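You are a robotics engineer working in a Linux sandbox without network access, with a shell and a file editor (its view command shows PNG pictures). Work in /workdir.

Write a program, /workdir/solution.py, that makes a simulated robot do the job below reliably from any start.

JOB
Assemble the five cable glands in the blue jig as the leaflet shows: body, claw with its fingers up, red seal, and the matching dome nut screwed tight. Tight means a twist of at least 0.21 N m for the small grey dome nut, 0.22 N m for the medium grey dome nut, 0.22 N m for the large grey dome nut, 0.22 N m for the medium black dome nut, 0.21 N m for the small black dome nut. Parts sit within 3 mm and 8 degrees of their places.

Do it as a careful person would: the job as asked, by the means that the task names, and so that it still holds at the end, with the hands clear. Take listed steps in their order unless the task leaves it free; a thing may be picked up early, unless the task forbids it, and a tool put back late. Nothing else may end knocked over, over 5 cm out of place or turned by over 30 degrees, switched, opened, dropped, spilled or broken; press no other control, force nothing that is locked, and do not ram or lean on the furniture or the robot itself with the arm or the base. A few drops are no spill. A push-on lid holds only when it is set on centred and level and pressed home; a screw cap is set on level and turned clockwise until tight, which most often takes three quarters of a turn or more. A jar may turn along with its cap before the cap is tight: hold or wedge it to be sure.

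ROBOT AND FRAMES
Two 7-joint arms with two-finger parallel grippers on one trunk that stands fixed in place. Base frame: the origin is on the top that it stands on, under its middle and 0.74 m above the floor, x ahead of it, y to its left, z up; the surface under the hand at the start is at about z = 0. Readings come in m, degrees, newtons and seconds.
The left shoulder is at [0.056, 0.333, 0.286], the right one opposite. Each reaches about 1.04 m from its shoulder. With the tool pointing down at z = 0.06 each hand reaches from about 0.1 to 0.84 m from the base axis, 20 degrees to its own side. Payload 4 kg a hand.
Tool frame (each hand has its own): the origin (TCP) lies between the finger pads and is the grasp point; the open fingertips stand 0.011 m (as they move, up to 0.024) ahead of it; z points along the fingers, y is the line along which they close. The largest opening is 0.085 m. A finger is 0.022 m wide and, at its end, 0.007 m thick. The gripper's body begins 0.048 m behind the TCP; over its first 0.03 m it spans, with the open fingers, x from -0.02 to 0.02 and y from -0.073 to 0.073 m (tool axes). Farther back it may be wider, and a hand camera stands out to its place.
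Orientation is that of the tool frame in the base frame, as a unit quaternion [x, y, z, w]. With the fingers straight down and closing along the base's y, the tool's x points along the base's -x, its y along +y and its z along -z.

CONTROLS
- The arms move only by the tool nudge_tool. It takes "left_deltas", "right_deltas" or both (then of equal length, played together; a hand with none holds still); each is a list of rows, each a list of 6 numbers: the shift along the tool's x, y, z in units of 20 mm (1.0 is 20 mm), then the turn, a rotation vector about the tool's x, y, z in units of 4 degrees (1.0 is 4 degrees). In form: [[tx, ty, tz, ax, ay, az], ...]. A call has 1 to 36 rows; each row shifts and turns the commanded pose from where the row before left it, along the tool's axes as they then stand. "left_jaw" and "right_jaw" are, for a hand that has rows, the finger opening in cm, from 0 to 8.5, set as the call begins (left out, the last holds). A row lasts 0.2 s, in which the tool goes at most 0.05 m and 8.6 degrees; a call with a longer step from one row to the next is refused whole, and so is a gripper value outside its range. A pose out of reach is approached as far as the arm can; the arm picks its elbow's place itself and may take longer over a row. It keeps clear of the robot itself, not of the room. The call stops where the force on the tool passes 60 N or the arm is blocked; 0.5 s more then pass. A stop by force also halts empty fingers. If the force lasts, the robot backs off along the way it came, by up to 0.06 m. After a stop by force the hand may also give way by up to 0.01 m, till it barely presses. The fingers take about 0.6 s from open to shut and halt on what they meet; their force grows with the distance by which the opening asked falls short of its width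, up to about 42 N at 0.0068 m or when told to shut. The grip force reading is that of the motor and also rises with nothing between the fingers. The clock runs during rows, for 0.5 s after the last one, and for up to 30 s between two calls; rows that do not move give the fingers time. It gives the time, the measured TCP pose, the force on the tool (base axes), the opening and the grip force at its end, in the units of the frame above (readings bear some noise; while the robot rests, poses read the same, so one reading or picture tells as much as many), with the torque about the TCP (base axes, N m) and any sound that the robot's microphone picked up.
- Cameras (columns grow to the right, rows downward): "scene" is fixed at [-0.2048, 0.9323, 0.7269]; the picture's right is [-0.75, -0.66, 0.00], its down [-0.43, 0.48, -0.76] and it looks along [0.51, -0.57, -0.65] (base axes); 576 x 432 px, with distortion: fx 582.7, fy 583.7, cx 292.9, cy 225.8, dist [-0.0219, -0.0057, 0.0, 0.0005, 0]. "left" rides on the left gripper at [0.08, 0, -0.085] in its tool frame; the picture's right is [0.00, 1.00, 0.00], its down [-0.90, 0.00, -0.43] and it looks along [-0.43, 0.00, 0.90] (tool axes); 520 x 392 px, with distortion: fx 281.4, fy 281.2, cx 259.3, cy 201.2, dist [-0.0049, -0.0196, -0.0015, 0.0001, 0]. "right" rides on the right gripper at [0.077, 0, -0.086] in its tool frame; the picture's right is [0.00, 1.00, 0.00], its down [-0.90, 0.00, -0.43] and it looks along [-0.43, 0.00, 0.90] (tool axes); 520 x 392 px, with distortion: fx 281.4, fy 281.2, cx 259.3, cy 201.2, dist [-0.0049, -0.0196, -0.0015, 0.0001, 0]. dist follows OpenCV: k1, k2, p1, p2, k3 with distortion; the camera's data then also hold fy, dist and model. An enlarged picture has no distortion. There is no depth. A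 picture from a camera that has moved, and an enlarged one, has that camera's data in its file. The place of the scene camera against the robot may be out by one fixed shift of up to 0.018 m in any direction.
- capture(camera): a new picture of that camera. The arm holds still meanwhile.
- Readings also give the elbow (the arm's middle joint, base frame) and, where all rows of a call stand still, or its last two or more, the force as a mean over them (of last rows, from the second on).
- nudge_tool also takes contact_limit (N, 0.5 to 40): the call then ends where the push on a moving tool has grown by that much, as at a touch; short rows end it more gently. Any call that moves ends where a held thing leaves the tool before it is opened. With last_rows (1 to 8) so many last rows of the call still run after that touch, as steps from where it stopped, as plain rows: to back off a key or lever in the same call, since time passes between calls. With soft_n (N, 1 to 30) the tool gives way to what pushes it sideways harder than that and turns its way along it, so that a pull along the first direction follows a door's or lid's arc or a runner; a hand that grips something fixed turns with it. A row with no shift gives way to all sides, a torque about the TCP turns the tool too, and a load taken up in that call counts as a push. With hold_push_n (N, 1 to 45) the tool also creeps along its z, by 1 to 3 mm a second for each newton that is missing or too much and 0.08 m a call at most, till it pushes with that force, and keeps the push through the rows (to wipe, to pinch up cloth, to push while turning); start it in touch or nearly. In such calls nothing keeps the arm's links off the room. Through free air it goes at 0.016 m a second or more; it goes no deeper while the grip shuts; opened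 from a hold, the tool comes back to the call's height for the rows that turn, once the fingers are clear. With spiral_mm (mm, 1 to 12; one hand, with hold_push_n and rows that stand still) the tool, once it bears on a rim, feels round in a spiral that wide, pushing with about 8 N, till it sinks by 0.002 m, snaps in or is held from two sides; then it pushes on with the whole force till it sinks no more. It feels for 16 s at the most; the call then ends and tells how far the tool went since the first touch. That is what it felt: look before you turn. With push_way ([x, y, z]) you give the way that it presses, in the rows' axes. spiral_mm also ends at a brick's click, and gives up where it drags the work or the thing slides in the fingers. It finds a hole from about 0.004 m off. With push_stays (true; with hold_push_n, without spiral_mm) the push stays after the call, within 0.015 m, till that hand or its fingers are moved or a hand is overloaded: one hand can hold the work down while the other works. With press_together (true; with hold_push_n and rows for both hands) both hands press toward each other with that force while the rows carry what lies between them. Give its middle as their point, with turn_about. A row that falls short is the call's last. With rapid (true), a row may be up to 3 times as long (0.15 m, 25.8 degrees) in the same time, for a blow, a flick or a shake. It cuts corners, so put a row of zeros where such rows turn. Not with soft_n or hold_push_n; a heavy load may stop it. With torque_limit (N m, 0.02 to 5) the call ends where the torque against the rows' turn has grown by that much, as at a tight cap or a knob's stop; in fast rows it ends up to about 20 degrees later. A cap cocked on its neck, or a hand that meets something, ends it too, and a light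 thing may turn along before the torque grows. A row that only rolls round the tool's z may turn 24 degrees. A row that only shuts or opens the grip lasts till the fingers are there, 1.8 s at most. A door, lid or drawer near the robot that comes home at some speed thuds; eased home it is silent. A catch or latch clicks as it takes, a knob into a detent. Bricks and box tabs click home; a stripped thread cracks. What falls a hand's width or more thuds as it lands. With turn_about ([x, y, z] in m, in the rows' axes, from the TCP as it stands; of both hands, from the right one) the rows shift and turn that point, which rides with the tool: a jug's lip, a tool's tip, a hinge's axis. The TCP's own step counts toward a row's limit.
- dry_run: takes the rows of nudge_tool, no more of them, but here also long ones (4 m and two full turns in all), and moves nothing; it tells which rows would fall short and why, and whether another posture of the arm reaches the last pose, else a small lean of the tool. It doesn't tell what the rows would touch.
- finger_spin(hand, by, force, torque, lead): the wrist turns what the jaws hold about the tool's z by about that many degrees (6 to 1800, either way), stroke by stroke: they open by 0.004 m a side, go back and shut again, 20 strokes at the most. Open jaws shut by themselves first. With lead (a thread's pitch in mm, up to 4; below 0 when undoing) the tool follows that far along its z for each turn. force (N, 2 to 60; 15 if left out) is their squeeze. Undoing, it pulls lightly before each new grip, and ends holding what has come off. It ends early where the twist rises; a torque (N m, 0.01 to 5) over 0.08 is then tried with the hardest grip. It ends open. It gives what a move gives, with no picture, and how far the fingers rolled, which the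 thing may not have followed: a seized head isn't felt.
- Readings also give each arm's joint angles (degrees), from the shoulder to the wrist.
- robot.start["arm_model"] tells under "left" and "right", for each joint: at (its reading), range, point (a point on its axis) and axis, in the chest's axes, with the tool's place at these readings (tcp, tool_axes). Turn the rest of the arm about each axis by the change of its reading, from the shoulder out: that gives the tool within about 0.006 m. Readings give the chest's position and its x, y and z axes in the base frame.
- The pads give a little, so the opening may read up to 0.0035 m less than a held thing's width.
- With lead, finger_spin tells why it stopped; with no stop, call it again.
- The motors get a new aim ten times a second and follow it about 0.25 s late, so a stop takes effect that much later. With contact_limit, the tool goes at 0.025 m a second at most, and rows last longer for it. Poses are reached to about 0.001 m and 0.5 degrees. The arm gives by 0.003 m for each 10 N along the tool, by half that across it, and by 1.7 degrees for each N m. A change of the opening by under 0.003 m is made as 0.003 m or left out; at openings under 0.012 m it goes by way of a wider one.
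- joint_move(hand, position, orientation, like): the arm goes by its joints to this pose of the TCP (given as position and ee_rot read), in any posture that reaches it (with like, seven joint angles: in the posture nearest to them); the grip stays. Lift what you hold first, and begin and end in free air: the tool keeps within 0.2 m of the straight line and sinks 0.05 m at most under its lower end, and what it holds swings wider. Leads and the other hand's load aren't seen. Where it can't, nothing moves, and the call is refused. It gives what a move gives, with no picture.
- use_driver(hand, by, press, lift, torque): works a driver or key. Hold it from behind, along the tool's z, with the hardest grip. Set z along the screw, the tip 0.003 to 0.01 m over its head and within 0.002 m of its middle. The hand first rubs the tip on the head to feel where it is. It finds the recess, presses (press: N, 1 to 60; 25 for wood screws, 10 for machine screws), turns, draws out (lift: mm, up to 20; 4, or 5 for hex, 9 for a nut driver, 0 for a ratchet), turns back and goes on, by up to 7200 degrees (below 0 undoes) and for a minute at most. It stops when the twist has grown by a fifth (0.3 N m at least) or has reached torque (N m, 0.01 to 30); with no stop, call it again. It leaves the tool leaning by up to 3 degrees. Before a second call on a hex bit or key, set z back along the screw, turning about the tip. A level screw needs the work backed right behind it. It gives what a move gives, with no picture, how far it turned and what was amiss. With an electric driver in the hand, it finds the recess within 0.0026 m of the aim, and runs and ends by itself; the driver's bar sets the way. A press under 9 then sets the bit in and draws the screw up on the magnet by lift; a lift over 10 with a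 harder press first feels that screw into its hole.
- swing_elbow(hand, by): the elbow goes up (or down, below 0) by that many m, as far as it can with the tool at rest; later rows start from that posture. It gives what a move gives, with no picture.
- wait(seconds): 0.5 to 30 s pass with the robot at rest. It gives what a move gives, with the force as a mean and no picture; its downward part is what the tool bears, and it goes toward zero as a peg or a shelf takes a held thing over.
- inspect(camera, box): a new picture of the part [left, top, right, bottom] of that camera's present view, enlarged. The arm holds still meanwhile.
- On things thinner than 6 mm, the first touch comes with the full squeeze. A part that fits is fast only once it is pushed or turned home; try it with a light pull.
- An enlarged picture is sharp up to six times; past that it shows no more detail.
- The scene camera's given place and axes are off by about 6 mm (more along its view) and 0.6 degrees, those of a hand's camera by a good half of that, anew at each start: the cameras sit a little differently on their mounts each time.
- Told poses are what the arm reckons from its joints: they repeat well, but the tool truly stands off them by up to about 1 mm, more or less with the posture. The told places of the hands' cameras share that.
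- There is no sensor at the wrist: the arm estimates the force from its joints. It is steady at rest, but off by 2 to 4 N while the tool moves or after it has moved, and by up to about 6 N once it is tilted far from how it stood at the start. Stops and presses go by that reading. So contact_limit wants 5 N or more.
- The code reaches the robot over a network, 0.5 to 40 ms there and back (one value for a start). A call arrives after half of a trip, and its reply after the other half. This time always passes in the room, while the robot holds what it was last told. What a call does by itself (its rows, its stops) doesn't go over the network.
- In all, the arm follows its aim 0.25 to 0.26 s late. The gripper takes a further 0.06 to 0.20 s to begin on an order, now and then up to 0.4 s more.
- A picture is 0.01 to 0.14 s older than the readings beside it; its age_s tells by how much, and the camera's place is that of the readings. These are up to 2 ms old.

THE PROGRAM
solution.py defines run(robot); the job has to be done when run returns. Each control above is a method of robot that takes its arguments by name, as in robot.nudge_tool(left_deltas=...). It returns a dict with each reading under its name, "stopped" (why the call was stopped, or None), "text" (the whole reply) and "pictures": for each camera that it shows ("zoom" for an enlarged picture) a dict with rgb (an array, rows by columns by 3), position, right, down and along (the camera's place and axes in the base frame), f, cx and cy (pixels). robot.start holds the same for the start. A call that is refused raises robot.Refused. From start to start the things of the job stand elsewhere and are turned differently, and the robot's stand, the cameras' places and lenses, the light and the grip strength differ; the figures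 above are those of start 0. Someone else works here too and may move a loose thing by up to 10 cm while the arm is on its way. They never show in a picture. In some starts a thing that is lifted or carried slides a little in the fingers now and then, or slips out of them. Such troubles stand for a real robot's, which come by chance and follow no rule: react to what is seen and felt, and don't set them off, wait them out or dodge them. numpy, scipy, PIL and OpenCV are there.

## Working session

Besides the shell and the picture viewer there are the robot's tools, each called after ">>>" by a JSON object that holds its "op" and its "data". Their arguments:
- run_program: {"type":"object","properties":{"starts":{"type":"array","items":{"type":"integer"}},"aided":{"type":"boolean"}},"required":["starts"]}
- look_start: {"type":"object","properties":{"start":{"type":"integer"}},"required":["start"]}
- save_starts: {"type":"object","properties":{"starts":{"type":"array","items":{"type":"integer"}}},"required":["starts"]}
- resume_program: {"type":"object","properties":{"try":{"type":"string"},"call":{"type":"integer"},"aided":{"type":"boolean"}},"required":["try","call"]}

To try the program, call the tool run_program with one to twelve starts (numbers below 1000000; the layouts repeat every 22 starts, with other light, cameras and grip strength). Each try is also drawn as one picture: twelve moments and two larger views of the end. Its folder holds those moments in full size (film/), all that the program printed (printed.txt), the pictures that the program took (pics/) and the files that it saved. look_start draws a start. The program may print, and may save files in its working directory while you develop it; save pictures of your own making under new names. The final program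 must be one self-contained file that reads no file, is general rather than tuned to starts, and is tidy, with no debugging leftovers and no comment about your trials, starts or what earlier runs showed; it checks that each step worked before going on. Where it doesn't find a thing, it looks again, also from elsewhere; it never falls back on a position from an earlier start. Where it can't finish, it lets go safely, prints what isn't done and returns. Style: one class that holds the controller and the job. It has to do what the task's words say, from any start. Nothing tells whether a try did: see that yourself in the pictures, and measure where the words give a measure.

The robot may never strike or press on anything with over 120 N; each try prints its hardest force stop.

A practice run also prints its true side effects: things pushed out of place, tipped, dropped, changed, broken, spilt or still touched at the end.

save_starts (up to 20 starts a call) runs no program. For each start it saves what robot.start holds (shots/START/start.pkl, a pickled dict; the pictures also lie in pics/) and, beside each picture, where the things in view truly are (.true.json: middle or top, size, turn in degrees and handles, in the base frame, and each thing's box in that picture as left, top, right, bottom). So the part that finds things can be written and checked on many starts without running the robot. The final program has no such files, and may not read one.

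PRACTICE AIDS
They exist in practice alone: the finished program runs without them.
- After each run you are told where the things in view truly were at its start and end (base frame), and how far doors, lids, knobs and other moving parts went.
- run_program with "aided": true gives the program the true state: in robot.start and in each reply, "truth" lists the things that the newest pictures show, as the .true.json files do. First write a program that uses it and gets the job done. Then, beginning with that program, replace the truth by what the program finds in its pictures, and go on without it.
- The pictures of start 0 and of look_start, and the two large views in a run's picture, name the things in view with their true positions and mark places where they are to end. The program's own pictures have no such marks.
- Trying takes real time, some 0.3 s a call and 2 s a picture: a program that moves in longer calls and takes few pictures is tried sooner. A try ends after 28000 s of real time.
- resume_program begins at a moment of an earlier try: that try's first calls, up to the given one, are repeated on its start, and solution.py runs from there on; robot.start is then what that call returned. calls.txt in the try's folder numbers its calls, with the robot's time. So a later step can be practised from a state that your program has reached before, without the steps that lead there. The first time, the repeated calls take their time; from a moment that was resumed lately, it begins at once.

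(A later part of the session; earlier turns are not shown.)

```bash
cd /workdir && cat src/c_find.py src/d_arm.py
```

```text
# ---------------------------------------------------------------- finding parts

def grid(low, high, z, pitch):
    """Points on a level plane; rows run along x, columns along y."""
    x, y = np.meshgrid(np.arange(low[0], high[0], pitch), np.arange(low[1], high[1], pitch), indexing="ij")
    return np.dstack([x, y, np.full(x.shape, z)])


def flatten(view, points):
    """The picture's colours at the points of a grid, and where it shows them."""
    pixels = project(view, points)
    pitch = np.linalg.norm(points[0, 0] - points[0, 1])
    shrink = pitch * view.focus[0] / np.linalg.norm(view.eye - points.mean((0, 1)))
    rgb = cv2.GaussianBlur(view.rgb, (0, 0), 0.4 * shrink) if shrink > 1.3 else view.rgb
    local = (points - view.eye) @ view.axes.T
    return sample(rgb, pixels), in_picture(view, pixels) & (local[..., 1] < CLEAR_OF_FINGERS * local[..., 2])


def footprint(view, z):
    height, width = view.rgb.shape[:2]
    corners = on_plane(view, np.array([[0, 0], [width, 0], [0, height], [width, height]], float), z)[:, :2]
    return corners.min(0), corners.max(0)


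@lru_cache(maxsize=None)
def stock_contour(kind, size, bearing, slant):
    a, b = np.radians(bearing), np.radians(slant)
    return contour(kind, size, 0.3 * np.array([np.cos(a) * np.sin(b), np.sin(a) * np.sin(b), np.cos(b)]), 0.002)


def quick_contour(kind, size, centre, turn, eye):
    """Contour in the base frame for a part at centre with rotation turn, from a stock of viewing angles."""
    local = turn.T @ (eye - centre)
    bearing = np.degrees(np.arctan2(local[1], local[0]))
    slant = 5 * round(np.degrees(np.arctan2(np.hypot(*local[:2]), local[2])) / 5)
    rest = wrap(bearing, 60) if kind in HEXAGONAL else 0
    points, tangents = stock_contour(kind, size, 10 * round(rest / 10), slant)
    turn = turn @ yawed(bearing - rest)
    return centre + points @ turn.T, tangents @ turn.T


def top_circles(kind, size):
    return {"body": (NECK[size], BORE[size]), "claw": (RING[size], RING[size] - 0.003),
            "seal": (RING[size],), "nut": (HOLE[size],)}[kind]


def circle_candidates(view):
    """Yields kind, size and foot point wherever the top circles of an upright part seem to show."""
    z, pitch = 0.02, 0.0007
    points = grid(*footprint(view, z), z, pitch)
    rgb, valid = flatten(view, points)
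    field = edge_field(rgb, valid)[0] * cv2.erode(valid.astype(np.uint8), np.ones((5, 5)))[..., None]
    row, column = np.mgrid[-36:37, -36:37]
    distance, angle = np.hypot(row, column) * pitch, np.arctan2(row, column)
    for kind, size in product(HEIGHT, range(3)):
        scale = (view.eye[2] - z) / (view.eye[2] - HEIGHT[kind])
        weight = sum(np.exp(-((distance - r * scale) / 0.0005) ** 2) for r in top_circles(kind, size))
        weight /= weight.sum()
        score = sum(cv2.filter2D(field[..., i], -1, (weight * wave(2 * angle)).astype(np.float32),
                                 borderType=cv2.BORDER_CONSTANT) for i, wave in enumerate((np.cos, np.sin)))
        peaks = np.argwhere((score > 0.42) & (score == cv2.dilate(score, np.ones((9, 9)))))
        for i, j in sorted(peaks, key=lambda at: -score[tuple(at)])[:12]:
            top = view.eye + (points[i, j] - view.eye) / scale
            yield kind, size, top * [1, 1, 0]


def top_colour(view, kind, size, centre, turn):
    flat = ACROSS_FLATS[size] / 2
    radius = {"body": (NECK[size] + BORE[size]) / 2, "claw": RING[size] - 0.0015,
              "seal": RING[size] - 0.003, "nut": (HOLE[size] + flat - DOME) / 2}[kind]
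    rim = centre + circle(radius, HEIGHT[kind], 0.001)[0] @ turn.T
    return np.quantile(sample(view.rgb, project(view, rim)), 0.65, axis=0)


def hue_of(rgb, table):
    """Red and blue share of colours, taken against the grey of the table."""
    r, g, b = np.moveaxis((rgb + 4) / (table + 4), -1, 0)
    return np.log(r / g), np.log(b / r)


def table_colour(view, centre):
    around = np.vstack([circle(r, 0, 0.004)[0] for r in (0.04, 0.05, 0.06, 0.07)]) + centre * [1, 1, 0]
    pixels = project(view, around)
    colours = sample(view.rgb, pixels)[in_picture(view, pixels)]
    plain = colours.max(1) < 1.45 * colours.min(1) + 4
    return np.median(colours[plain] if plain.sum() > 20 else view.rgb.reshape(-1, 3), axis=0)


def find_parts(view):
    """Upright parts on the table that the picture shows in full."""
    shifts = np.array([(x, y, 0) for x in (-7e-4, 0, 7e-4) for y in (-7e-4, 0, 7e-4)])[:, None]
    found = []
    for kind, size, centre in circle_candidates(view):
        table = table_colour(view, centre)
        colour = top_colour(view, kind, size, centre, np.eye(3))
        red, blue = hue_of(colour, table)
        shade = np.log((colour.mean() + 1) / (table.mean() + 1))
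        if (red > 0.5) != (kind == "seal") or blue > 0.6 or kind == "claw" and (shade < 0.3 or blue > -0.04):
            continue
        best = (-1,)
        for yaw in range(0, 60 if kind in HEXAGONAL else 1, 5):
            points, tangents = quick_contour(kind, size, centre, yawed(yaw), view.eye)
            pixels, normals = edge_normals(view, points + shifts, tangents)
            scores = edge_response(view, pixels, normals).mean(1)
            best = max(best, (scores.max(), yaw, int(scores.argmax()), len(points), in_picture(view, pixels).all()))
        score, yaw, nudge, count, whole = best
        if score > 0.4:
            found.append(SimpleNamespace(
                kind=kind, size=size, black=bool(kind in HEXAGONAL and shade < 0), centre=centre + shifts[nudge, 0],
                turn=yawed(yaw), score=score, evidence=(score - 0.35) * count ** 0.5, whole=whole,
                distance=np.linalg.norm(view.eye - centre)))
    kept = []
    for part in sorted(found, key=lambda p: -p.evidence):
        if not any(overlap(part, other) for other in kept):
            kept.append(part)
    return [part for part in kept if part.whole]


def girth(part):
    return RING[part.size] if part.kind in ("claw", "seal") else ACROSS_FLATS[part.size] / 2


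def overlap(part, other):
    return np.linalg.norm((part.centre - other.centre)[:2]) < 0.8 * (girth(part) + girth(other))


def without(things, *gone):
    return [thing for thing in things if not any(thing is other for other in gone)]


def blobs(mask):
    count, labels = cv2.connectedComponents(mask)
    return [labels == label for label in range(1, count)]


def find_furniture(views, jig, parts):
    """Big bright things round the jig: leaflet boards as boxes in the jig's frame, and the rest as columns."""
    local = grid((-0.3, -0.6), (0.36, 0.45), 0, 0.003)
    points, seen, bright = jig.centre + local @ jig.turn.T, 0, 0
    for view in views:
        rgb, valid = flatten(view, points)
        near = valid & (abs(local[..., 0]) < 0.17) & (abs(local[..., 1]) < 0.3)
        if near.sum() > 1000:
            seen, bright = seen + valid, bright + (valid & (rgb.mean(2) > 1.55 * np.median(rgb[near].mean(1))))
    share = bright / np.maximum(seen, 1)
    for part in parts:
        share *= np.linalg.norm(points - part.centre, axis=-1) > girth(part) + 0.008
    mask = cv2.morphologyEx((share > 0.6).astype(np.uint8), cv2.MORPH_CLOSE, np.ones((5, 5)))
    fronts = mask * np.roll((share < 0.15) & (seen > 0), 4, 0) * (local[..., 0] > 0.1)
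    fronts = cv2.morphologyEx(fronts.astype(np.uint8), cv2.MORPH_CLOSE, np.ones((1, 15)))
    boards, clutter = [], []
    for blob in blobs(cv2.morphologyEx(fronts, cv2.MORPH_OPEN, np.ones((1, 41)))):
        low, high = local[blob].min(0), local[blob].max(0)
        boards.append((low - [0.003, 0.006, 1], np.array([low[0] + BOARD_DEPTH, high[1] + 0.006, BOARD_HEIGHT])))
    for blob in blobs(mask):
        middle, radius = cv2.minEnclosingCircle(points[blob][:, :2].astype(np.float32))
        if 0.05 < radius < 0.1 and blob.sum() * 0.003 ** 2 > 1.3 * radius ** 2:
            clutter.append((np.array(middle), radius, 0.03))
    return boards, clutter


def find_plate(view):
    """Middle of the pocket row and rotation of the jig (x away from its labels), or None."""
    pitch = 0.002
    low, high = footprint(view, 0.008)
    points = grid(np.maximum(low, view.eye[:2] - 0.5), np.minimum(high, view.eye[:2] + 0.5), 0.008, pitch)
    rgb, valid = flatten(view, points)
    table = np.median(rgb[valid], axis=0)
    blue = cv2.morphologyEx(((hue_of(rgb, table)[1] > 0.55) & valid).astype(np.uint8), cv2.MORPH_CLOSE, np.ones((3, 3)))
    count, labels = cv2.connectedComponents(blue)
    for label in np.argsort(-np.bincount(labels.ravel())[1:])[:4] + 1:
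        spots = points[labels == label][:, :2]
        if len(spots) * pitch ** 2 < 0.018:
            break
        corners = cv2.boxPoints(cv2.minAreaRect(spots.astype(np.float32)))
        across, along = sorted((corners[1] - corners[0], corners[2] - corners[1]), key=np.linalg.norm)
        if 0.07 < np.linalg.norm(across) < 0.11 and 0.35 < np.linalg.norm(along) < 0.45:
            centre, turn = np.r_[corners.mean(0), 0], spin(UP * np.arctan2(across[1], across[0]))
            local = (points - centre) @ turn
            strip = (abs(local[..., 1]) < 0.18) & (abs(abs(local[..., 0]) - 0.033) < 0.005)
            if rgb[strip & (local[..., 0] > 0)][:, 0].mean() > rgb[strip & (local[..., 0] < 0)][:, 0].mean():
                turn = turn @ yawed(180)
            return SimpleNamespace(centre=centre + 0.004 * turn[:, 0], turn=turn)
    return None


# ---------------------------------------------------------------- the arm

def facing(yaw, lean=0.0):
    """Tool orientation: fingers down, camera side toward yaw, fingers leaning toward that side by lean."""
    return yawed(yaw) @ np.diag([1.0, -1.0, -1.0]) @ spin([0, np.radians(lean), 0])


def bearing_of(point):
    return np.degrees(np.arctan2(point[..., 1] - SHOULDER[1], point[..., 0] - SHOULDER[0]))


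def fingertip(opening):
    """How far the fingertips stand ahead of the TCP at an opening."""
    return np.sqrt(0.0575 ** 2 - (0.037 - (OPEN - opening) / 2) ** 2) - 0.033


def joints_for(positions, turns):
    """Elbow-up joint angles for tool poses, and a cost that grows toward the arm's limits (infinite beyond)."""
    wrist = positions - HAND * turns[:, :, 2] - SHOULDER
    span, out = np.linalg.norm(wrist, axis=1), np.hypot(wrist[:, 0], wrist[:, 1])
    bend = np.pi - np.arccos(np.clip((UPPER_ARM ** 2 + FOREARM ** 2 - span ** 2) / (2 * UPPER_ARM * FOREARM), -1, 1))
    pitch = np.arctan2(out, wrist[:, 2]) - np.arctan2(FOREARM * np.sin(bend), UPPER_ARM + FOREARM * np.cos(bend))
    heading = np.arctan2(wrist[:, 1], wrist[:, 0])
    local = Rotation.from_euler("ZY", np.c_[heading, pitch + bend]).as_matrix().transpose(0, 2, 1) @ turns
    joints = np.degrees(np.c_[-heading, pitch, 0 * pitch, bend, np.arctan2(local[:, 1, 2], local[:, 0, 2]),
                              np.arccos(np.clip(local[:, 2, 2], -1, 1)), np.arctan2(-local[:, 2, 1], local[:, 2, 0])])
    spare = np.c_[160 - abs(joints[:, 0]), joints[:, 1] + 30, (143.8 - joints[:, 3]) * 5, joints[:, 3] - 20,
                  115 - abs(joints[:, 4]), (joints[:, 5] - 6) * 2, 112 - joints[:, 5], 166 - abs(joints[:, 6])]
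    cost = (np.maximum(1 - spare / 20, 0) ** 2).sum(1)
    return joints, np.where((spare.min(1) > 0) & (out > 0.08), cost, np.inf)


def pose_for(joints):
    shoulder = Rotation.from_euler("ZYZ", joints[:, :3] * [-1, 1, 1], degrees=True)
    elbow = shoulder * Rotation.from_euler("Y", joints[:, 3:4], degrees=True)
    tool = elbow * Rotation.from_euler("ZYZ", joints[:, 4:] - [0, 0, 180], degrees=True)
    return SHOULDER + UPPER_ARM * shoulder.apply(UP) + FOREARM * elbow.apply(UP) + HAND * tool.apply(UP), tool.as_matrix()


def hand_hull(opening):
    """Spheres (x, y, z, radius) in the tool frame that outline the fingers, the palm, the camera and the wrist."""
    tip, half = fingertip(opening), opening / 2
    hull = [(x, side * (half + out), tip - back, 0) for side in (1, -1) for x in np.linspace(-0.011, 0.011, 5)
            for back, out in ((0, 0), (0, 0.0075), (0.011, 0), (0.011, 0.008), (0.016, 0.0135), (0.026, 0.0195))]
    hull += [(x, side * y, z, 0.008) for side in (1, -1) for x in (-0.01, 0.01)
             for y, z in ((half + 0.018, tip - 0.039), (half + 0.025, tip - 0.051), (0.06, -0.06), (0.066, -0.078))]
    hull += [(0, y, -0.068, 0.021) for y in (-0.03, 0, 0.03)]
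    hull += [(0, 0, z, 0.046) for z in (-0.11, -0.15, -0.25, -0.31)]
    hull += [(0.082, 0, -0.1, 0.03), (0.05, 0, -0.11, 0.03), (0, 0, -0.195, 0.075)]
    return np.array(hull)


def box_gap(points, low, high):
    """Distance from points to a box, negative inside."""
    beyond = np.maximum(low - points, points - high)
    return np.linalg.norm(np.maximum(beyond, 0), axis=-1) + np.minimum(beyond.max(-1), 0)


def column_gap(points, centre, radius, top):
    beyond = np.stack([np.linalg.norm(points[..., :2] - centre[:2], axis=-1) - radius, points[..., 2] - top], -1)
    return np.linalg.norm(np.maximum(beyond, 0), axis=-1) + np.minimum(beyond.max(-1), 0)


def robot_gap(points):
    """Distance from points to the arm's own base and to the post between the arms."""
    pole = np.stack([points[..., 0] + 0.35 * np.maximum(points[..., 2] - 0.1, 0), points[..., 1]], -1)
    return np.minimum.reduce([
        column_gap(points, SHOULDER, 0.05, 0.33), np.linalg.norm(points - SHOULDER, axis=-1) - 0.075,
        column_gap(points, np.zeros(2), 0.055, 0.1), np.linalg.norm(pole, axis=-1) - 0.025,
        box_gap(points, np.array([-0.125, -0.032, -1]), np.array([0.073, 0.032, 0.106]))])


def between(start, end, step=0.03, degrees=7.0):
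    """Poses from start (not included) to end on a straight line, in rows that the arm accepts."""
    twist = Rotation.from_matrix(start[1].T @ end[1]).as_rotvec()
    count = int(max(np.linalg.norm(end[0] - start[0]) / step, np.degrees(np.linalg.norm(twist)) / degrees) + 0.999)
    return [(start[0] + (end[0] - start[0]) * share, start[1] @ spin(twist * share))
            for share in np.arange(1, count + 1) / max(count, 1)]


def arc(start, end, pace):
    """Poses from start to end round the arm's base; with a pace over 1 the reach changes later than the heading."""
    ends, tilts = [], []
    for position, turn in (start, end):
        wrist = position - HAND * turn[:, 2]
        heading, yaw = bearing_of(wrist), yaw_of(turn)
        ends.append([heading, wrap(yaw - heading), np.linalg.norm((wrist - SHOULDER)[:2]), wrist[2]])
        tilts.append(yawed(-yaw) @ turn)
    ends, twist = np.array(ends), Rotation.from_matrix(tilts[0].T @ tilts[1]).as_rotvec()

    def pose_at(share):
        eased = share ** pace if pace >= 1 else 1 - (1 - share) ** (1 / pace)
        heading, yaw, reach, height = ends[0] + (ends[1] - ends[0]) * [share, share, eased, share]
        turn = yawed(heading + yaw) @ tilts[0] @ spin(twist * share)
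        return SHOULDER * [1, 1, 0] + yawed(heading)[:, 0] * reach + height * UP + HAND * turn[:, 2], turn

    shares = np.linspace(0, 1, 41)
    fine = [pose_at(share) for share in shares]
    rows = np.cumsum([0] + [max(np.linalg.norm(b[0] - a[0]) / 0.03, np.linalg.norm(b[1] - a[1]) / 0.17, 1e-6)
                            for a, b in zip(fine, fine[1:])])
    return [pose_at(share) for share in np.interp(np.linspace(0, rows[-1], int(rows[-1]) + 2)[1:], rows, shares)]


def yaw_of(turn):
    return np.degrees(np.arctan2(turn[0, 1], -turn[1, 1]))


def grip_width(part):
    return 2 * (NECK[part.size] if part.kind == "body" else girth(part))


def grasp_of(part, yaw, lean):
    """An upright part's foot and rotation in the tool frame when it is gripped with the tool at yaw and lean."""
    turn, slope = facing(yaw, lean), abs(np.sin(np.radians(lean)))
    corner = max(0.0, 0.011 - 0.0025 / max(slope, 0.01))
    height = TIP[part.kind] + (0.011 - corner) * slope
    touch = np.array([-np.sign(lean) * corner, 0, fingertip(grip_width(part))])
    return touch - turn.T @ UP * height, turn.T @ part.turn


def tool_pose(grasp, centre, turn):
    """The tool pose that puts a part, held in a grasp, at centre with rotation turn."""
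    tool = turn @ grasp[1].T
    return centre - tool @ grasp[0], tool


def stacked(poses):
    return tuple(np.array(column) for column in zip(*poses))
```

```bash
cd /workdir && cat src/e_job.py
```

```text
# ---------------------------------------------------------------- the job

class GlandAssembler:
    def __init__(self, robot):
        self.robot = robot
        self.state = robot.wait(seconds=0.5)
        self.aim = self.pose()
        self.opening = self.state["left_grip_width"]
        self.camera_error = np.zeros(6)
        self.lens = make_view(robot.capture(camera="left")["pictures"]["left"])
        self.camera_place = self.aim[1].T @ (self.lens.eye - self.aim[0])
        self.camera_axes = self.lens.axes @ self.aim[1]
        self.jig = None
        self.pockets, self.parts, self.boards, self.clutter = [], [], [], []
        self.held = None

    # ---- moving

    def pose(self):
        return np.array(self.state["left_position"]), Rotation.from_quat(self.state["left_ee_rot"]).as_matrix()

    def follow(self, poses, opening=None, **options):
        """Takes the tool through the poses. Returns why it stopped short, or None."""
        poses = poses or [self.aim]
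        if opening is not None:
            self.opening = opening
            options["left_jaw"] = float(np.clip(opening, 0, OPEN)) * 100
        for first in range(0, len(poses), 36):
            path = [self.aim] + poses[first:first + 36]
            rows = [np.r_[a[1].T @ (b[0] - a[0]) / 0.02, Rotation.from_matrix(a[1].T @ b[1]).as_rotvec(degrees=True) / 4]
                    for a, b in zip(path, path[1:])]
            self.state = self.robot.nudge_tool(left_deltas=np.round(rows, 6).tolist(), **options)
            trouble = self.state["stopped"] or next((key for key in self.state if "out of reach" in key), None)
            if trouble:
                self.aim = self.reached(path)
                return trouble
            self.aim = path[-1]
        return None

    def reached(self, path):
        """The commanded pose after a stop: the point of the path nearest to the tool, else the tool's own pose."""
        position, turn = self.pose()
        fine = path[:1] + [pose for a, b in zip(path, path[1:]) for pose in between(a, b, 0.0003, 0.5)]
        miss = [np.linalg.norm(p - position) + 0.05 * np.linalg.norm(r - turn) for p, r in fine]
        return fine[int(np.argmin(miss))] if min(miss) < 0.002 else (position, turn)

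    def move(self, position, turn=None, step=0.03, **options):
        return self.follow(between(self.aim, (position, self.aim[1] if turn is None else turn), step), **options)

    def grip(self, opening):
        return self.follow([], opening)

    def clearance(self, positions, turns, hull, skip=(), table=True):
        """The least distance between the hull, at each of the poses, and everything known to stand about."""
        points = positions[:, None] + np.einsum("nij,kj->nki", turns, hull[:, :3])
        gaps = np.minimum(self.fixture_gap(points), points[..., 2] + 0.004 if table else np.inf)
        things = without(self.parts + [part for pocket in self.pockets for part in pocket.stack], *skip)
        columns = [(part.centre, girth(part) * (1.1 if part.kind in HEXAGONAL else 1), part.centre[2] + HEIGHT[part.kind])
                   for part in things]
        columns += [(pocket.centre, ACROSS_FLATS[pocket.size] * 0.55 + 0.005, RIM) for pocket in self.pockets]
        low, high = points.min((0, 1)) - 0.12, points.max((0, 1)) + 0.12
        for centre, radius, top in columns + self.clutter:
            if (centre[:2] > low[:2]).all() and (centre[:2] < high[:2]).all() and top > low[2]:
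                gaps = np.minimum(gaps, column_gap(points, centre, radius, top))
        return (gaps - hull[:, 3]).min(1)

    def fixture_gap(self, points):
        gaps = robot_gap(points)
        if self.jig:
            local = (points - self.jig.centre) @ self.jig.turn
            gaps = np.minimum(gaps, box_gap(local, np.array([-0.047, -0.205, -1]), np.array([0.037, 0.205, 0.005])))
            for low, high in self.boards:
                face = (low[0] - local[..., 0]) * np.sin(BOARD_SLOPE) + local[..., 2] * np.cos(BOARD_SLOPE)
                gaps = np.minimum(gaps, np.maximum(face, box_gap(local, low, high)))
        return gaps

    def fly(self, position, turn):
        """Takes the empty hand through free air to a pose, over a higher way where the direct one is not clear."""
        hull = hand_hull(max(self.opening, self.state["left_grip_width"]))
        share = np.linspace(0, 1, 25)[:, None]
        for rise in (0, 0.03, 0.06, 0.1, 0.15, 0.22):
            level = min(self.aim[0][2], position[2]) + rise
            stops = np.array([self.aim[0], position])
            stops[:, 2] = np.maximum(stops[:, 2], level)
            joints = joints_for(stops, np.array([self.aim[1], turn]))[0]
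            start = joints[0] if rise else np.array(self.state["left_joint angles"])
            ends = self.clearance(stops, np.array([self.aim[1], turn]), hull).min()
            if self.clearance(*pose_for(start + (joints[1] - start) * share), hull).min() > min(0.015, ends - 0.004):
                break
        if rise:
            self.move(stops[0], step=0.04)
        self.state = self.robot.joint_move(hand="left", position=stops[1].tolist(), like=joints[1].tolist(),
                                           orientation=Rotation.from_matrix(turn).as_quat().tolist())
        self.aim = self.pose() if self.state["stopped"] else (stops[1], turn)
        return self.state["stopped"] or (self.move(position, step=0.04) if stops[1, 2] > position[2] else None)

    # ---- looking

    def picture(self, point=None, half_width=0.05):
        """A picture of the hand camera: the whole view, or enlarged around a point."""
        if point is None:
            return make_view(self.robot.capture(camera="left")["pictures"]["left"], self.camera_error)
        position, turn = self.pose()
        self.lens.eye, self.lens.axes = position + turn @ self.camera_place, self.camera_axes @ turn.T
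        full = np.array(self.lens.rgb.shape[1::-1]) / 2
        depth = max((point - self.lens.eye) @ self.lens.axes[2], 0.05)
        half = full * np.clip(self.lens.focus[0] * half_width / depth / full[0], 1 / 6, 1)
        middle = np.clip(project(self.lens, point), half, 2 * full - half)
        box = np.rint(np.r_[middle - half, middle + half]).astype(int).tolist()
        return make_view(self.robot.inspect(camera="left", box=box)["pictures"]["zoom"], self.camera_error)

    def face(self, point, distance, yaw=None, slant=10.0):
        """Points the camera at a point from about above, with a free line of sight. Returns whether it could."""
        yaws, leans = np.array(list(product(np.arange(0, 360, 15), (-20, -10, 0, 10, 20)))).T
        turns = np.array([facing(a, b) for a, b in zip(yaws, leans)])
        sights = turns @ unit(self.camera_axes[2] - 0.25 * self.camera_axes[1])
        positions = point - distance * sights - turns @ self.camera_place
        joints, cost = joints_for(positions, turns)
        cost += (np.degrees(np.arccos(-sights[:, 2])) - slant) ** 2 / 200
        cost += np.abs(joints - self.state["left_joint angles"]).max(1) / 100
        cost += abs(joints[:, 6]) / 200 if yaw is None else abs(wrap(yaws - yaw)) / 15
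        cost[self.clearance(positions, turns, hand_hull(OPEN)) < 0.025] = np.inf
        rays = point - sights[:, None] * np.linspace(0.04, distance, 12)[:, None]
        cost += 100 * np.maximum(0.03 - self.fixture_gap(rays).min(1), 0)
        for i in np.argsort(cost)[:4]:
            try:
                if np.isfinite(cost[i]) and not self.fly(positions[i], turns[i]):
                    return True
            except self.robot.Refused:
                continue
        return False

    def park_right_arm(self):
        self.state = self.robot.joint_move(hand="right", position=[0.37, -0.33, 0.35], like=[0, 0, 0, 95, 0, 85, 90],
                                           orientation=Rotation.from_matrix(facing(90)).as_quat().tolist())

    def find_jig(self):
        for x, y in ((0.28, 0.4), (0.28, 0.2), (0.28, 0.6), (0.42, 0.4), (0.15, 0.65), (0.3, 0.0)):
            if self.face(np.array([x, y, 0]), 0.5, yaw=0):
                self.jig = find_plate(self.picture())
                if self.jig:
                    self.pockets = [SimpleNamespace(kind="pocket", size=size, black=black, stack=[], turn=self.jig.turn @ yawed(30),
                                                    centre=self.jig.centre + self.jig.turn[:, 1] * offset)
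                                    for size, black, offset in POCKETS]
                    return True
        return False

    def sight_pockets(self, indices, reach):
        """Camera data, pocket index, pixel of the rim's middle and rotation for each pocket that shows well."""
        sightings = []
        for i in indices:
            pocket = self.pockets[i]
            view = self.picture(pocket.centre + RIM * UP, 0.06 + reach)
            ray = unit(view.eye - pocket.centre - RIM * UP)
            outline = partial(contour, "pocket", pocket.size)
            centre, turn, _ = fit(view, outline, pocket.centre, pocket.turn,
                                  [shift((1, 0, 0), reach), shift((0, 1, 0), reach), shift(ray, 0.008)])
            centre, turn, score = fit(view, outline, centre, turn, [
                shift((1, 0, 0), 0.001), shift((0, 1, 0), 0.001), shift(ray, 0.004), swing(UP, 2)])
            if score > 0.4:
                sightings.append((view.picture, i, project(view, centre + RIM * UP)))
        return sightings

    def calibrate(self):
        """Finds the pockets, and how the camera truly sits on the hand, from views at several turns of the wrist."""
        sightings = self.sight_pockets((0, 2, 4), 0.015)
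        self.adjust(sightings)
        for middle, offset in ((1, -100), (1, 0), (3, 0), (3, 100), (2, 100)):
            point = self.pockets[middle].centre + RIM * UP
            if self.face(point, 0.2, yaw=bearing_of(point) + offset, slant=20):
                sightings += self.sight_pockets((middle - 1, middle, middle + 1), 0.012)
                miss = self.adjust(sightings)
        return miss

    def adjust(self, sightings):
        """Fits the camera's error and the pockets' places to the sightings. Returns the median miss in m."""
        offsets = np.array([offset for _, _, offset in POCKETS])[:, None]

        def misses(x):
            centres = np.c_[x[6:16].reshape(5, 2), np.full(5, RIM)]
            row = centres[:, :2] - x[16:18] - offsets * [-np.sin(x[18]), np.cos(x[18])]
            seen = []
            for picture, i, pixel in sightings:
                camera = make_camera(picture, x[:6])
                span = np.linalg.norm(centres[i] - camera.eye)
                seen.append((project(camera, centres[i]) - pixel) / camera.focus * 0.2 / 0.0004 * min(span / 0.2, 1))
            return np.r_[np.concatenate(seen), x[:3] / 0.006, x[3:6] / 0.012, row.ravel() / 0.001]

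        start = np.r_[self.camera_error, np.concatenate([pocket.centre[:2] for pocket in self.pockets]),
                      self.jig.centre[:2], np.arctan2(self.jig.turn[1, 0], self.jig.turn[0, 0])]
        x = least_squares(misses, least_squares(misses, start, x_scale=1e-3, loss="soft_l1").x, x_scale=1e-3, loss="cauchy").x
        self.camera_error = x[:6]
        self.jig.centre, self.jig.turn = np.r_[x[16:18], 0], spin(UP * x[18])
        for pocket, place in zip(self.pockets, x[6:16].reshape(5, 2)):
            pocket.centre, pocket.turn = np.r_[place, 0], self.jig.turn @ yawed(30)
        self.note("adjust", x[:3] * 1000, np.degrees(x[3:6]), x[16:18], np.degrees(x[18]))
        return np.median(np.abs(misses(x)[:-16])) * 0.0004
```

```bash
cd /workdir && cat src/f_job.py exp.py
```

```text
    def notice(self, view):
        """Enters the loose parts that a picture shows among the known parts, and returns them."""
        found = []
        for part in find_parts(view):
            top = part.centre + HEIGHT[part.kind] * UP
            sight = top + unit(view.eye - top) * np.linspace(0, 0.25, 26)[:, None]
            over_jig = (abs((sight[:4] - self.jig.centre) @ self.jig.turn) < [0.03, 0.2, 1]).all(1).any()
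            if over_jig or self.fixture_gap(sight).min() < 0 or self.in_clutter(part):
                continue
            rivals = [other for other in self.parts if overlap(part, other)]
            if all(part.evidence / part.distance > 0.9 * other.evidence / other.distance for other in rivals):
                self.parts = without(self.parts, *rivals) + [part]
                found.append(part)
        return found

    def in_clutter(self, part):
        return any(np.linalg.norm(part.centre[:2] - centre) < 0.8 * radius for centre, radius, _ in self.clutter)

    def survey(self, turn=0):
        """Looks over the whole work place for parts, boards and other things; turn varies the points of view."""
        views = []
        for row, ys in zip((0.19, 0, -0.21), ((0.21, -0.02, -0.26), (-0.26, -0.02, 0.21), (0.21, -0.02, -0.26))):
            for y in ys:
                point = self.jig.centre + self.jig.turn @ (np.array([row, y, 0]) + 0.05 * np.sign(turn) * yawed(turn)[0])
                outward = (point - SHOULDER) * [1, 1, 0]
                point = point + unit(outward) * max(0.12 - np.linalg.norm(outward), 0)
                if self.face(point, 0.4, yaw=bearing_of(point) + wrap(turn, 180)):
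                    self.notice(self.picture(point, 0.19))
                    if not turn:
                        views.append(self.picture())
        if views:
            self.boards, self.clutter = find_furniture(views, self.jig, self.parts)
            self.parts = [part for part in self.parts if not self.in_clutter(part)
                          and self.fixture_gap(part.centre[None] + HEIGHT[part.kind] * UP)[0] > 0]
        self.note("survey", " ".join(f"{p.kind}{p.size}{'b' * p.black}({p.centre[0]:.3f},{p.centre[1]:.3f}):{p.score:.2f}" for p in sorted(self.parts, key=lambda p: (p.kind, p.size))))
        self.note("furniture", np.array(self.boards), [(c.round(3), round(r, 3)) for c, r, _ in self.clutter])

    def search_around(self, point):
        for turn in (-50, 50):
            if self.face(point * [1, 1, 0], 0.36, yaw=bearing_of(point) + turn):
                self.notice(self.picture(point * [1, 1, 0], 0.18))

    def locate(self, kind, pocket):
        """A loose part of the kind for the pocket, freshly seen from close by, or None."""
        def suits(part):
            return (part.kind, part.size, part.black) == (kind, pocket.size, pocket.black and kind in HEXAGONAL)

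        for turn in (None, 70, 200, 320):
            if turn:
                self.survey(turn)
            for _ in range(6):
                likely = max(filter(suits, self.parts), key=lambda part: part.score, default=None)
                if likely is None:
                    break
                near = self.face(likely.centre + 0.01 * UP, 0.21)
                self.parts = without(self.parts, likely)
                seen = self.notice(self.picture(likely.centre, 0.1)) if near else []
                self.note("look", kind, pocket.size, likely.centre[:2], " ".join(f"{p.kind}{p.size}{'b' * p.black}:{p.score:.2f}" for p in seen))
                for part in seen:
                    if suits(part) and part.score > 0.5:
                        return part
                self.search_around(likely.centre)
        return None

    def screen(self, view, things):
        """A test of which points the fingers or the things hide in a view."""
        position, turn = self.pose()
        width = self.state["left_grip_width"]

        def hidden(points):
            local, eye = (points - position) @ turn, (view.eye - position) @ turn
            rays = local[:, None] + (eye - local)[:, None] * np.linspace(0.01, 0.8, 40)[:, None]
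            gone = ((abs(rays[..., 0]) < 0.012) & (abs(rays[..., 1]) > width / 2 + 0.0005)
                    & (rays[..., 2] < fingertip(width) + 0.001)).any(1)
            for thing in things:
                gone |= covered(shape(thing.kind, thing.size), (points - thing.centre) @ thing.turn,
                                (view.eye - thing.centre) @ thing.turn)
            return gone
        return hidden

    def view_of(self, thing, margin=0.016):
        return self.picture(thing.centre + 0.015 * thing.turn[:, 2], 1.35 * (girth(thing) + margin))

    def measure(self, view, thing, freedoms, others=()):
        return fit(view, partial(contour, thing.kind, thing.size), thing.centre, thing.turn, freedoms,
                   self.screen(view, without(others, thing)))

    def refine(self, thing, reach, others=(), view=None):
        """Corrects the place of an upright thing by a picture. Returns how well it shows."""
        freedoms = [shift((1, 0, 0), reach), shift((0, 1, 0), reach)] + [swing(UP, 6)] * (thing.kind in HEXAGONAL)
        centre, turn, score = self.measure(view or self.view_of(thing), thing, freedoms, others)
        self.note("  refine", thing.kind, "score %.2f" % score, (centre - thing.centre)[:2] * 1000, "yaw %.1f" % np.degrees(Rotation.from_matrix(turn @ thing.turn.T).as_rotvec()[2]))
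        if score > 0.35:
            thing.centre, thing.turn = centre, turn
        return score

    # ---- picking and placing

    def strain(self, poses, opening, skip=(), rises=(0, 0.02, HOVER)):
        """How awkward each tool pose is, with the way down to it; infinite where the hand can't go."""
        positions, turns = stacked(poses)
        cost = joints_for(positions, turns)[1]
        hull = hand_hull(opening)
        for rise in rises:
            free = np.isfinite(cost)
            if free.any():
                gap = self.clearance(positions[free] + rise * UP, turns[free], hull, skip)
                cost[free] += np.where(gap > 0.0015, np.maximum(1 - gap / 0.008, 0) ** 2 * 2, np.inf)
        return cost

    def plan_seat(self, part, grasp, target):
        """Cost and rotation of the best way to put a part, held in a grasp, on a target."""
        step = 60 if part.kind == "body" and target.stack is not None else 15
        turns = [target.turn @ yawed(angle) for angle in range(0, 360, step)]
        foot = target.centre + (0 if target.stack is None else SEAT[part.kind] + DROP[part.kind]) * UP
        poses = [tool_pose(grasp, foot, turn) for turn in turns]
        cost = self.strain(poses, grip_width(part) + 0.01, [part] + (target.stack or []))
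        cost += abs(joints_for(*stacked(poses))[0][:, 6]) / 300
        return cost.min(), turns[int(cost.argmin())]

    def plan_grasp(self, part, pocket):
        """The best grasp, the opening to come with, and whether that grasp also serves to fit the part; or None."""
        flat = np.degrees(np.arctan2(part.turn[1, 0], part.turn[0, 0])) + 90
        yaws = flat + np.arange(0, 360, 60 if part.kind == "nut" else 10)
        options = []
        for lean in (0, 12, -12, 20, -20, 30, -30, 38, -38, 45, -45):
            if options and min(option[0] for option in options) < (lean / 20) ** 2:
                break
            grasps = [grasp_of(part, yaw, lean) for yaw in yaws]
            poses = [tool_pose(grasp, part.centre, part.turn) for grasp in grasps]
            roll = abs(joints_for(*stacked(poses))[0][:, 6]) / 300
            for gap, penalty in ((0.014, 0), (0.01, 0.4), (0.006, 1.5)):
                cost = self.strain(poses, grip_width(part) + gap, [part]) + roll + penalty + (lean / 20) ** 2
                for i in np.argsort(cost)[:3]:
                    if np.isfinite(cost[i]):
                        onward = self.plan_seat(part, grasps[i], pocket)[0] if abs(lean) <= 20 else np.inf
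                        options.append((cost[i] + min(onward, 8), grasps[i], grip_width(part) + gap, onward < 8, lean))
        best = min(options, key=lambda option: option[0], default=None)
        self.note("  plan", best and ("%.2f" % best[0], round(best[2] - grip_width(part), 3), best[3], best[4]))
        return best and best[1:4]

    def lower(self, position, slow):
        """Goes down to a position, the last stretch slowly and watching for a touch. Returns the height left."""
        if self.aim[0][2] > position[2] + slow + 0.002:
            if self.move(position + slow * UP):
                return self.aim[0][2] - position[2]
        self.move(position, step=0.004, contact_limit=TOUCH)
        self.note("  lower", "left %.1f" % ((self.pose()[0][2] - position[2]) * 1000), (self.pose()[0] - position)[:2] * 1000, self.state["left_contact_force"], self.state["stopped"])
        return self.pose()[0][2] - position[2] if self.state["stopped"] else 0.0

    def rise(self, height=HOVER):
        return self.move(self.aim[0] + height * UP, step=0.02)

    def pick(self, part, grasp, opening):
        """Grips a part and notes how it sits in the hand. Returns whether it is held."""
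        position, turn = tool_pose(grasp, part.centre, part.turn)
        if self.fly(position + HOVER * UP, turn):
            return False
        self.grip(opening)
        if self.refine(part, 0.004) < 0.4:
            return False
        position, turn = tool_pose(grasp, part.centre, part.turn)
        self.move(position + (HEIGHT["body"] + 0.005 - TIP[part.kind]) * UP, turn)
        if self.lower(position, HOVER) > 0.002:
            self.rise()
            return False
        self.grip(grip_width(part) - SQUEEZE[part.kind])
        self.note("  grip", "%.1f" % ((self.state["left_grip_width"] - grip_width(part)) * 1000), self.state["left_gripper_force"])
        view = self.view_of(part)
        if abs(self.state["left_grip_width"] - grip_width(part) + 0.0005) > 0.0028 or self.refine(part, 0.003, view=view) < 0.3:
            self.grip(opening)
            self.rise()
            return False
        position, turn = self.pose()
        part.grasp = turn.T @ (part.centre - position), turn.T @ part.turn
        part.look = self.seen_in_hand(view, part)[0]
        self.parts, self.held = without(self.parts, part), part
        return True

    def seen_in_hand(self, view, part):
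        """The grasp that a picture shows, and how well the part shows."""
        position, turn = self.pose()
        part.centre, part.turn = position + turn @ part.grasp[0], turn @ part.grasp[1]
        middle = TIP[part.kind] * part.turn[:, 2]
        pitch = swing(turn[:, 1], 12)
        pitch[:3] = -np.cross(pitch[3:], middle)
        centre, rotation, score = self.measure(view, part, [shift(turn[:, 0], 0.005), shift(turn[:, 2], 0.006), pitch])
        return (turn.T @ (centre - position), turn.T @ rotation), score

    def check_held(self):
        """Looks whether the part has slid in the fingers and allows for that. Returns whether it is still there."""
        part = self.held
        position, turn = self.pose()
        part.centre, part.turn = position + turn @ part.grasp[0], turn @ part.grasp[1]
        if self.state["left_grip_width"] < grip_width(part) - SQUEEZE[part.kind] + 0.0008:
            return False
        look, score = self.seen_in_hand(self.view_of(part), part)
        slide, pitch = look[0] - part.look[0], look[1] @ part.look[1].T
        self.note("  held", "score %.2f" % score, slide * 1000, Rotation.from_matrix(pitch).as_rotvec(degrees=True), "w %.1f" % ((self.state["left_grip_width"] - grip_width(part)) * 1000))
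        if np.linalg.norm(slide) > 0.001 or Rotation.from_matrix(pitch).magnitude() > np.radians(3):
            part.grasp, part.look = (part.grasp[0] + slide, pitch @ part.grasp[1]), look
        part.centre, part.turn = position + turn @ part.grasp[0], turn @ part.grasp[1]
        return True

    def carry_height(self):
        return max([HEIGHT["body"]] + [part.centre[2] + HEIGHT[part.kind] for pocket in self.pockets for part in pocket.stack]) + 0.012

    def carry(self, position, turn):
        """Takes the held part to a pose, low over the other things. Returns why it stopped short, or None."""
        foot = self.aim[0] + self.aim[1] @ self.held.grasp[0]
        start = self.aim[0] + max(self.carry_height() - foot[2], 0) * UP
        hull = np.vstack([hand_hull(grip_width(self.held)), np.r_[self.held.grasp[0] + 0.03 * self.held.grasp[1][:, 2], 0.03]])
        ways = []
        for extra, pace in product((0, 0.04, 0.1, 0.2), (1, 0.3, 3)):
            way = arc((start + extra * UP, self.aim[1]), (position + extra * UP, turn), pace)
            gaps = self.clearance(*stacked(way), hull)
            ways.append((gaps.min() if np.isfinite(joints_for(*stacked(way))[1]).all() else -1, extra, way))
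            if ways[-1][0] > min(0.008, gaps[-1] - 0.001):
                break
        _, extra, way = max(ways, key=lambda option: option[0])
        self.note("  carry", extra, len(ways), len(way), "gap %.3f" % _)
        return self.follow(between(self.aim, (start + extra * UP, self.aim[1]), 0.02) + way + between(way[-1], (position, turn)))

    def release(self):
        part, self.held = self.held, None
        self.grip(grip_width(part) + 0.01)
        self.rise()
        return part

    def set_down(self):
        """Stands the held part on a free spot of the table from which it is easy to take again."""
        part = self.held
        xs, ys = np.meshgrid(np.arange(-0.24, 0.2, 0.02), np.arange(-0.3, 0.26, 0.02))
        spots = self.jig.centre + np.c_[xs.ravel(), ys.ravel(), 0 * xs.ravel()] @ self.jig.turn.T
        room = self.clearance(spots + 0.004 * UP, np.tile(np.eye(3), (len(spots), 1, 1)), np.zeros((1, 4)), table=False)
        reach = np.linalg.norm((spots - SHOULDER)[:, :2], axis=1)
        cost = np.linalg.norm(spots - self.aim[0], axis=1) + 10 * np.maximum(0.06 - room, 0) + 5 * np.maximum(0.26 - reach, 0)
        for centre in spots[np.argsort(cost)[:25]]:
            strain, rotation = self.plan_seat(part, part.grasp, SimpleNamespace(centre=centre, turn=np.eye(3), stack=None))
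            if strain < 2:
                break
        self.note("  set down", centre, strain)
        position, turn = tool_pose(part.grasp, centre, rotation)
        if self.carry(position + self.carry_height() * UP, turn) and not self.check_held():
            return self.lost()
        self.lower(position, 0.01)
        part.centre, part.turn = centre, rotation
        self.parts.append(self.release())
        return False

    def lost(self):
        """Looks for a part that has left the fingers."""
        part, self.held = self.held, None
        self.note("  LOST", self.aim[0], self.state["stopped"])
        self.grip(OPEN)
        self.search_around(self.aim[0] + self.aim[1] @ part.grasp[0])
        return False

    def insert(self, pocket):
        """Puts the held part in its place in the pocket and lets go. Returns whether it went in."""
        part = self.held
        support = {"body": pocket, "seal": pocket.stack and pocket.stack[-1]}.get(part.kind) or pocket.stack[0]
        for _ in range(4):
            strain, rotation = self.plan_seat(part, part.grasp, pocket)
            if not np.isfinite(strain):
                break
            position, turn = tool_pose(part.grasp, support.centre * [1, 1, 0] + self.carry_height() * UP, rotation)
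            asides = [position - reach * unit(turn[:, 0] * [1, 1, 0]) for reach in (0.045, 0.03, 0.015, 0)]
            strains = self.strain([(aside, turn) for aside in asides], grip_width(part), rises=(0,))
            trouble = self.carry(asides[int(np.argmin(strains + np.arange(4)))], turn)
            if not self.check_held():
                return self.lost()
            if trouble:
                continue
            self.refine(support, 0.002, [pocket, part] + pocket.stack)
            foot = support.centre * [1, 1, 0] + (SEAT[part.kind] + DROP[part.kind]) * UP
            position, turn = tool_pose(part.grasp, foot, rotation)
            self.move(position + (self.carry_height() - foot[2]) * UP, turn)
            left = self.lower(position, MOUTH[part.kind] - foot[2] + (0.013 if part.kind in HEXAGONAL else 0.003))
            if left < 0.002:
                part.centre, part.turn = foot - DROP[part.kind] * UP, rotation
                self.release()
                return self.check_seated(pocket, part, support)
        return self.set_down()

    def check_seated(self, pocket, part, support):
        view = self.view_of(part)
        others = [pocket] + pocket.stack
        c, r, s = self.measure(view, part, [shift((1, 0, 0), 0.004), shift((0, 1, 0), 0.004), swing((1, 0, 0), 10), swing((0, 1, 0), 10)], others)
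        score = self.refine(part, 0.003, others, view)
        off = np.linalg.norm((part.centre - support.centre)[:2])
        self.note("  seated", part.kind, part.size, "score %.2f off %.1f" % (score, off * 1000), "tilt", Rotation.from_matrix(r @ part.turn.T).as_rotvec(degrees=True), "%.2f" % s)
        pocket.stack.append(part)
        return True

    def install(self, kind, pocket):
        """Fetches a part and puts it in the pocket. Returns whether it sits there."""
        for _ in range(8):
            part = self.locate(kind, pocket)
            plan = part and self.plan_grasp(part, pocket)
            if not plan:
                return False
            grasp, opening, direct = plan
            if self.pick(part, grasp, opening) and (self.insert(pocket) if direct else self.set_down()):
                return True
        return False

    # ---- screwing

    def plan_stroke(self, pocket, nut):
        """Lean, starting yaw and sweep of the best clockwise stroke on the nut's flats, or None."""
        flat = np.degrees(np.arctan2(nut.turn[1, 0], nut.turn[0, 0])) + 90
        yaws = flat - np.arange(0, 360, 10)
        options = []
        for lean in (0, 12, -12, 18, -18, 24, -24):
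            poses = [tool_pose(grasp_of(nut, yaw, lean), nut.centre * [1, 1, 0] + (SEAT["nut"] - 0.006) * UP, nut.turn)
                     for yaw in yaws]
            cost = self.strain(poses, grip_width(nut) * 1.155 + 0.008, pocket.stack, rises=(0,))
            cost += abs(joints_for(*stacked(poses))[0][:, 6]) / 300
            for first, sweep in product(range(0, 36, 6), (60, 120, 180)):
                worst = np.roll(cost, -first)[:sweep // 10 + 1].max()
                options.append((worst + 300 / sweep + (lean / 15) ** 2, lean, yaws[first], sweep))
        best = min(options)
        self.note("  stroke", best)
        return best[1:] if np.isfinite(best[0]) else None

    def tighten(self, pocket):
        """Screws the nut down, stroke by stroke, until two strokes in a row end at the twist. Returns whether so."""
        nut = pocket.stack[-1]
        plan = self.plan_stroke(pocket, nut)
        if not plan:
            return False
        lean, first, sweep = plan
        clear = grip_width(nut) * 1.155 + 0.008
        grasp, turned, stops = grasp_of(nut, 0, lean), 0.0, 0
        grasp = grasp[0], facing(0, lean).T

        def pose_at(yaw):
            foot = nut.centre * [1, 1, 0] + (SEAT["nut"] - PITCH * min(turned, TRAVEL) / 360) * UP
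            return tool_pose(grasp, foot, yawed(yaw))

        def swept(start, end, step):
            count = int(abs(end - start) / (step if lean == 0 else min(step, 8)) + 0.999)
            return [pose_at(yaw) for yaw in np.linspace(start, end, count + 1)]

        position, turn = pose_at(first)
        self.grip(clear)
        self.fly(position + HOVER * UP, turn)
        self.lower(position, 0.025)
        start = first
        while stops < 2 and turned < 2 * TRAVEL:
            self.grip(grip_width(nut) - SQUEEZE["nut"])
            width = self.state["left_grip_width"] - grip_width(nut)
            options = {"hold_push_n": 5} if turned < 180 else {}
            step = 4 if stops else 8 if turned + sweep > TRAVEL - 180 or turned < 180 else 16
            stopped = self.follow(swept(start, first - sweep, step)[1:], torque_limit=TWIST, **options)
            end = first - sweep / 2 + wrap(yaw_of(self.pose()[1]) - first + sweep / 2)
            turned += start - end
            stops = stops + 1 if stopped else 0
            self.note("  turn", round(turned), "w %.1f" % (width * 1000), "z %.1f" % ((self.pose()[0] - pose_at(end)[0])[2] * 1000), (self.pose()[0] - pose_at(end)[0])[:2] * 1000, self.state["left_contact_force"], self.state["left_ft_torque"][2], np.round(self.state["left_joint angles"]).astype(int).tolist(), stopped and stopped[:40])
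            if options:
                self.aim = self.pose()
            self.grip(clear)
            start = end + 60 * ((first + 3 - end) // 60)
            if stops < 2:
                self.follow(swept(end, start, 22))
        self.rise()
        nut.centre[2], nut.turn = SEAT["nut"] - PITCH * TRAVEL / 360, yawed(end - 90)
        self.refine(nut, 0.004, [pocket] + pocket.stack)
        return stops == 2

    # ---- the whole job

    def assemble(self):
        self.park_right_arm()
        self.find_jig()
        self.calibrate()
        self.survey()
        for kind in HEIGHT:
            for pocket in sorted(self.pockets, key=lambda pocket: -pocket.size):
                if len(pocket.stack) == list(HEIGHT).index(kind):
                    done = self.install(kind, pocket) and (kind != "nut" or self.tighten(pocket))
                    self.note("DONE" if done else "FAILED", kind, pocket.size, pocket.black)
        self.rise(0.08)

    def note(self, *items):
        with open("log.txt", "a") as f:
            print("%.0f" % self.state["t"], *[np.round(i, 4 if i.size and np.abs(i).max() < 0.9 and i.size > 3 else 2 if i.size and np.abs(i).max() > 0.9 else 3).tolist() if isinstance(i, (np.ndarray, np.floating)) else i for i in items], file=f)


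def run(robot):
    GlandAssembler(robot).assemble()
```

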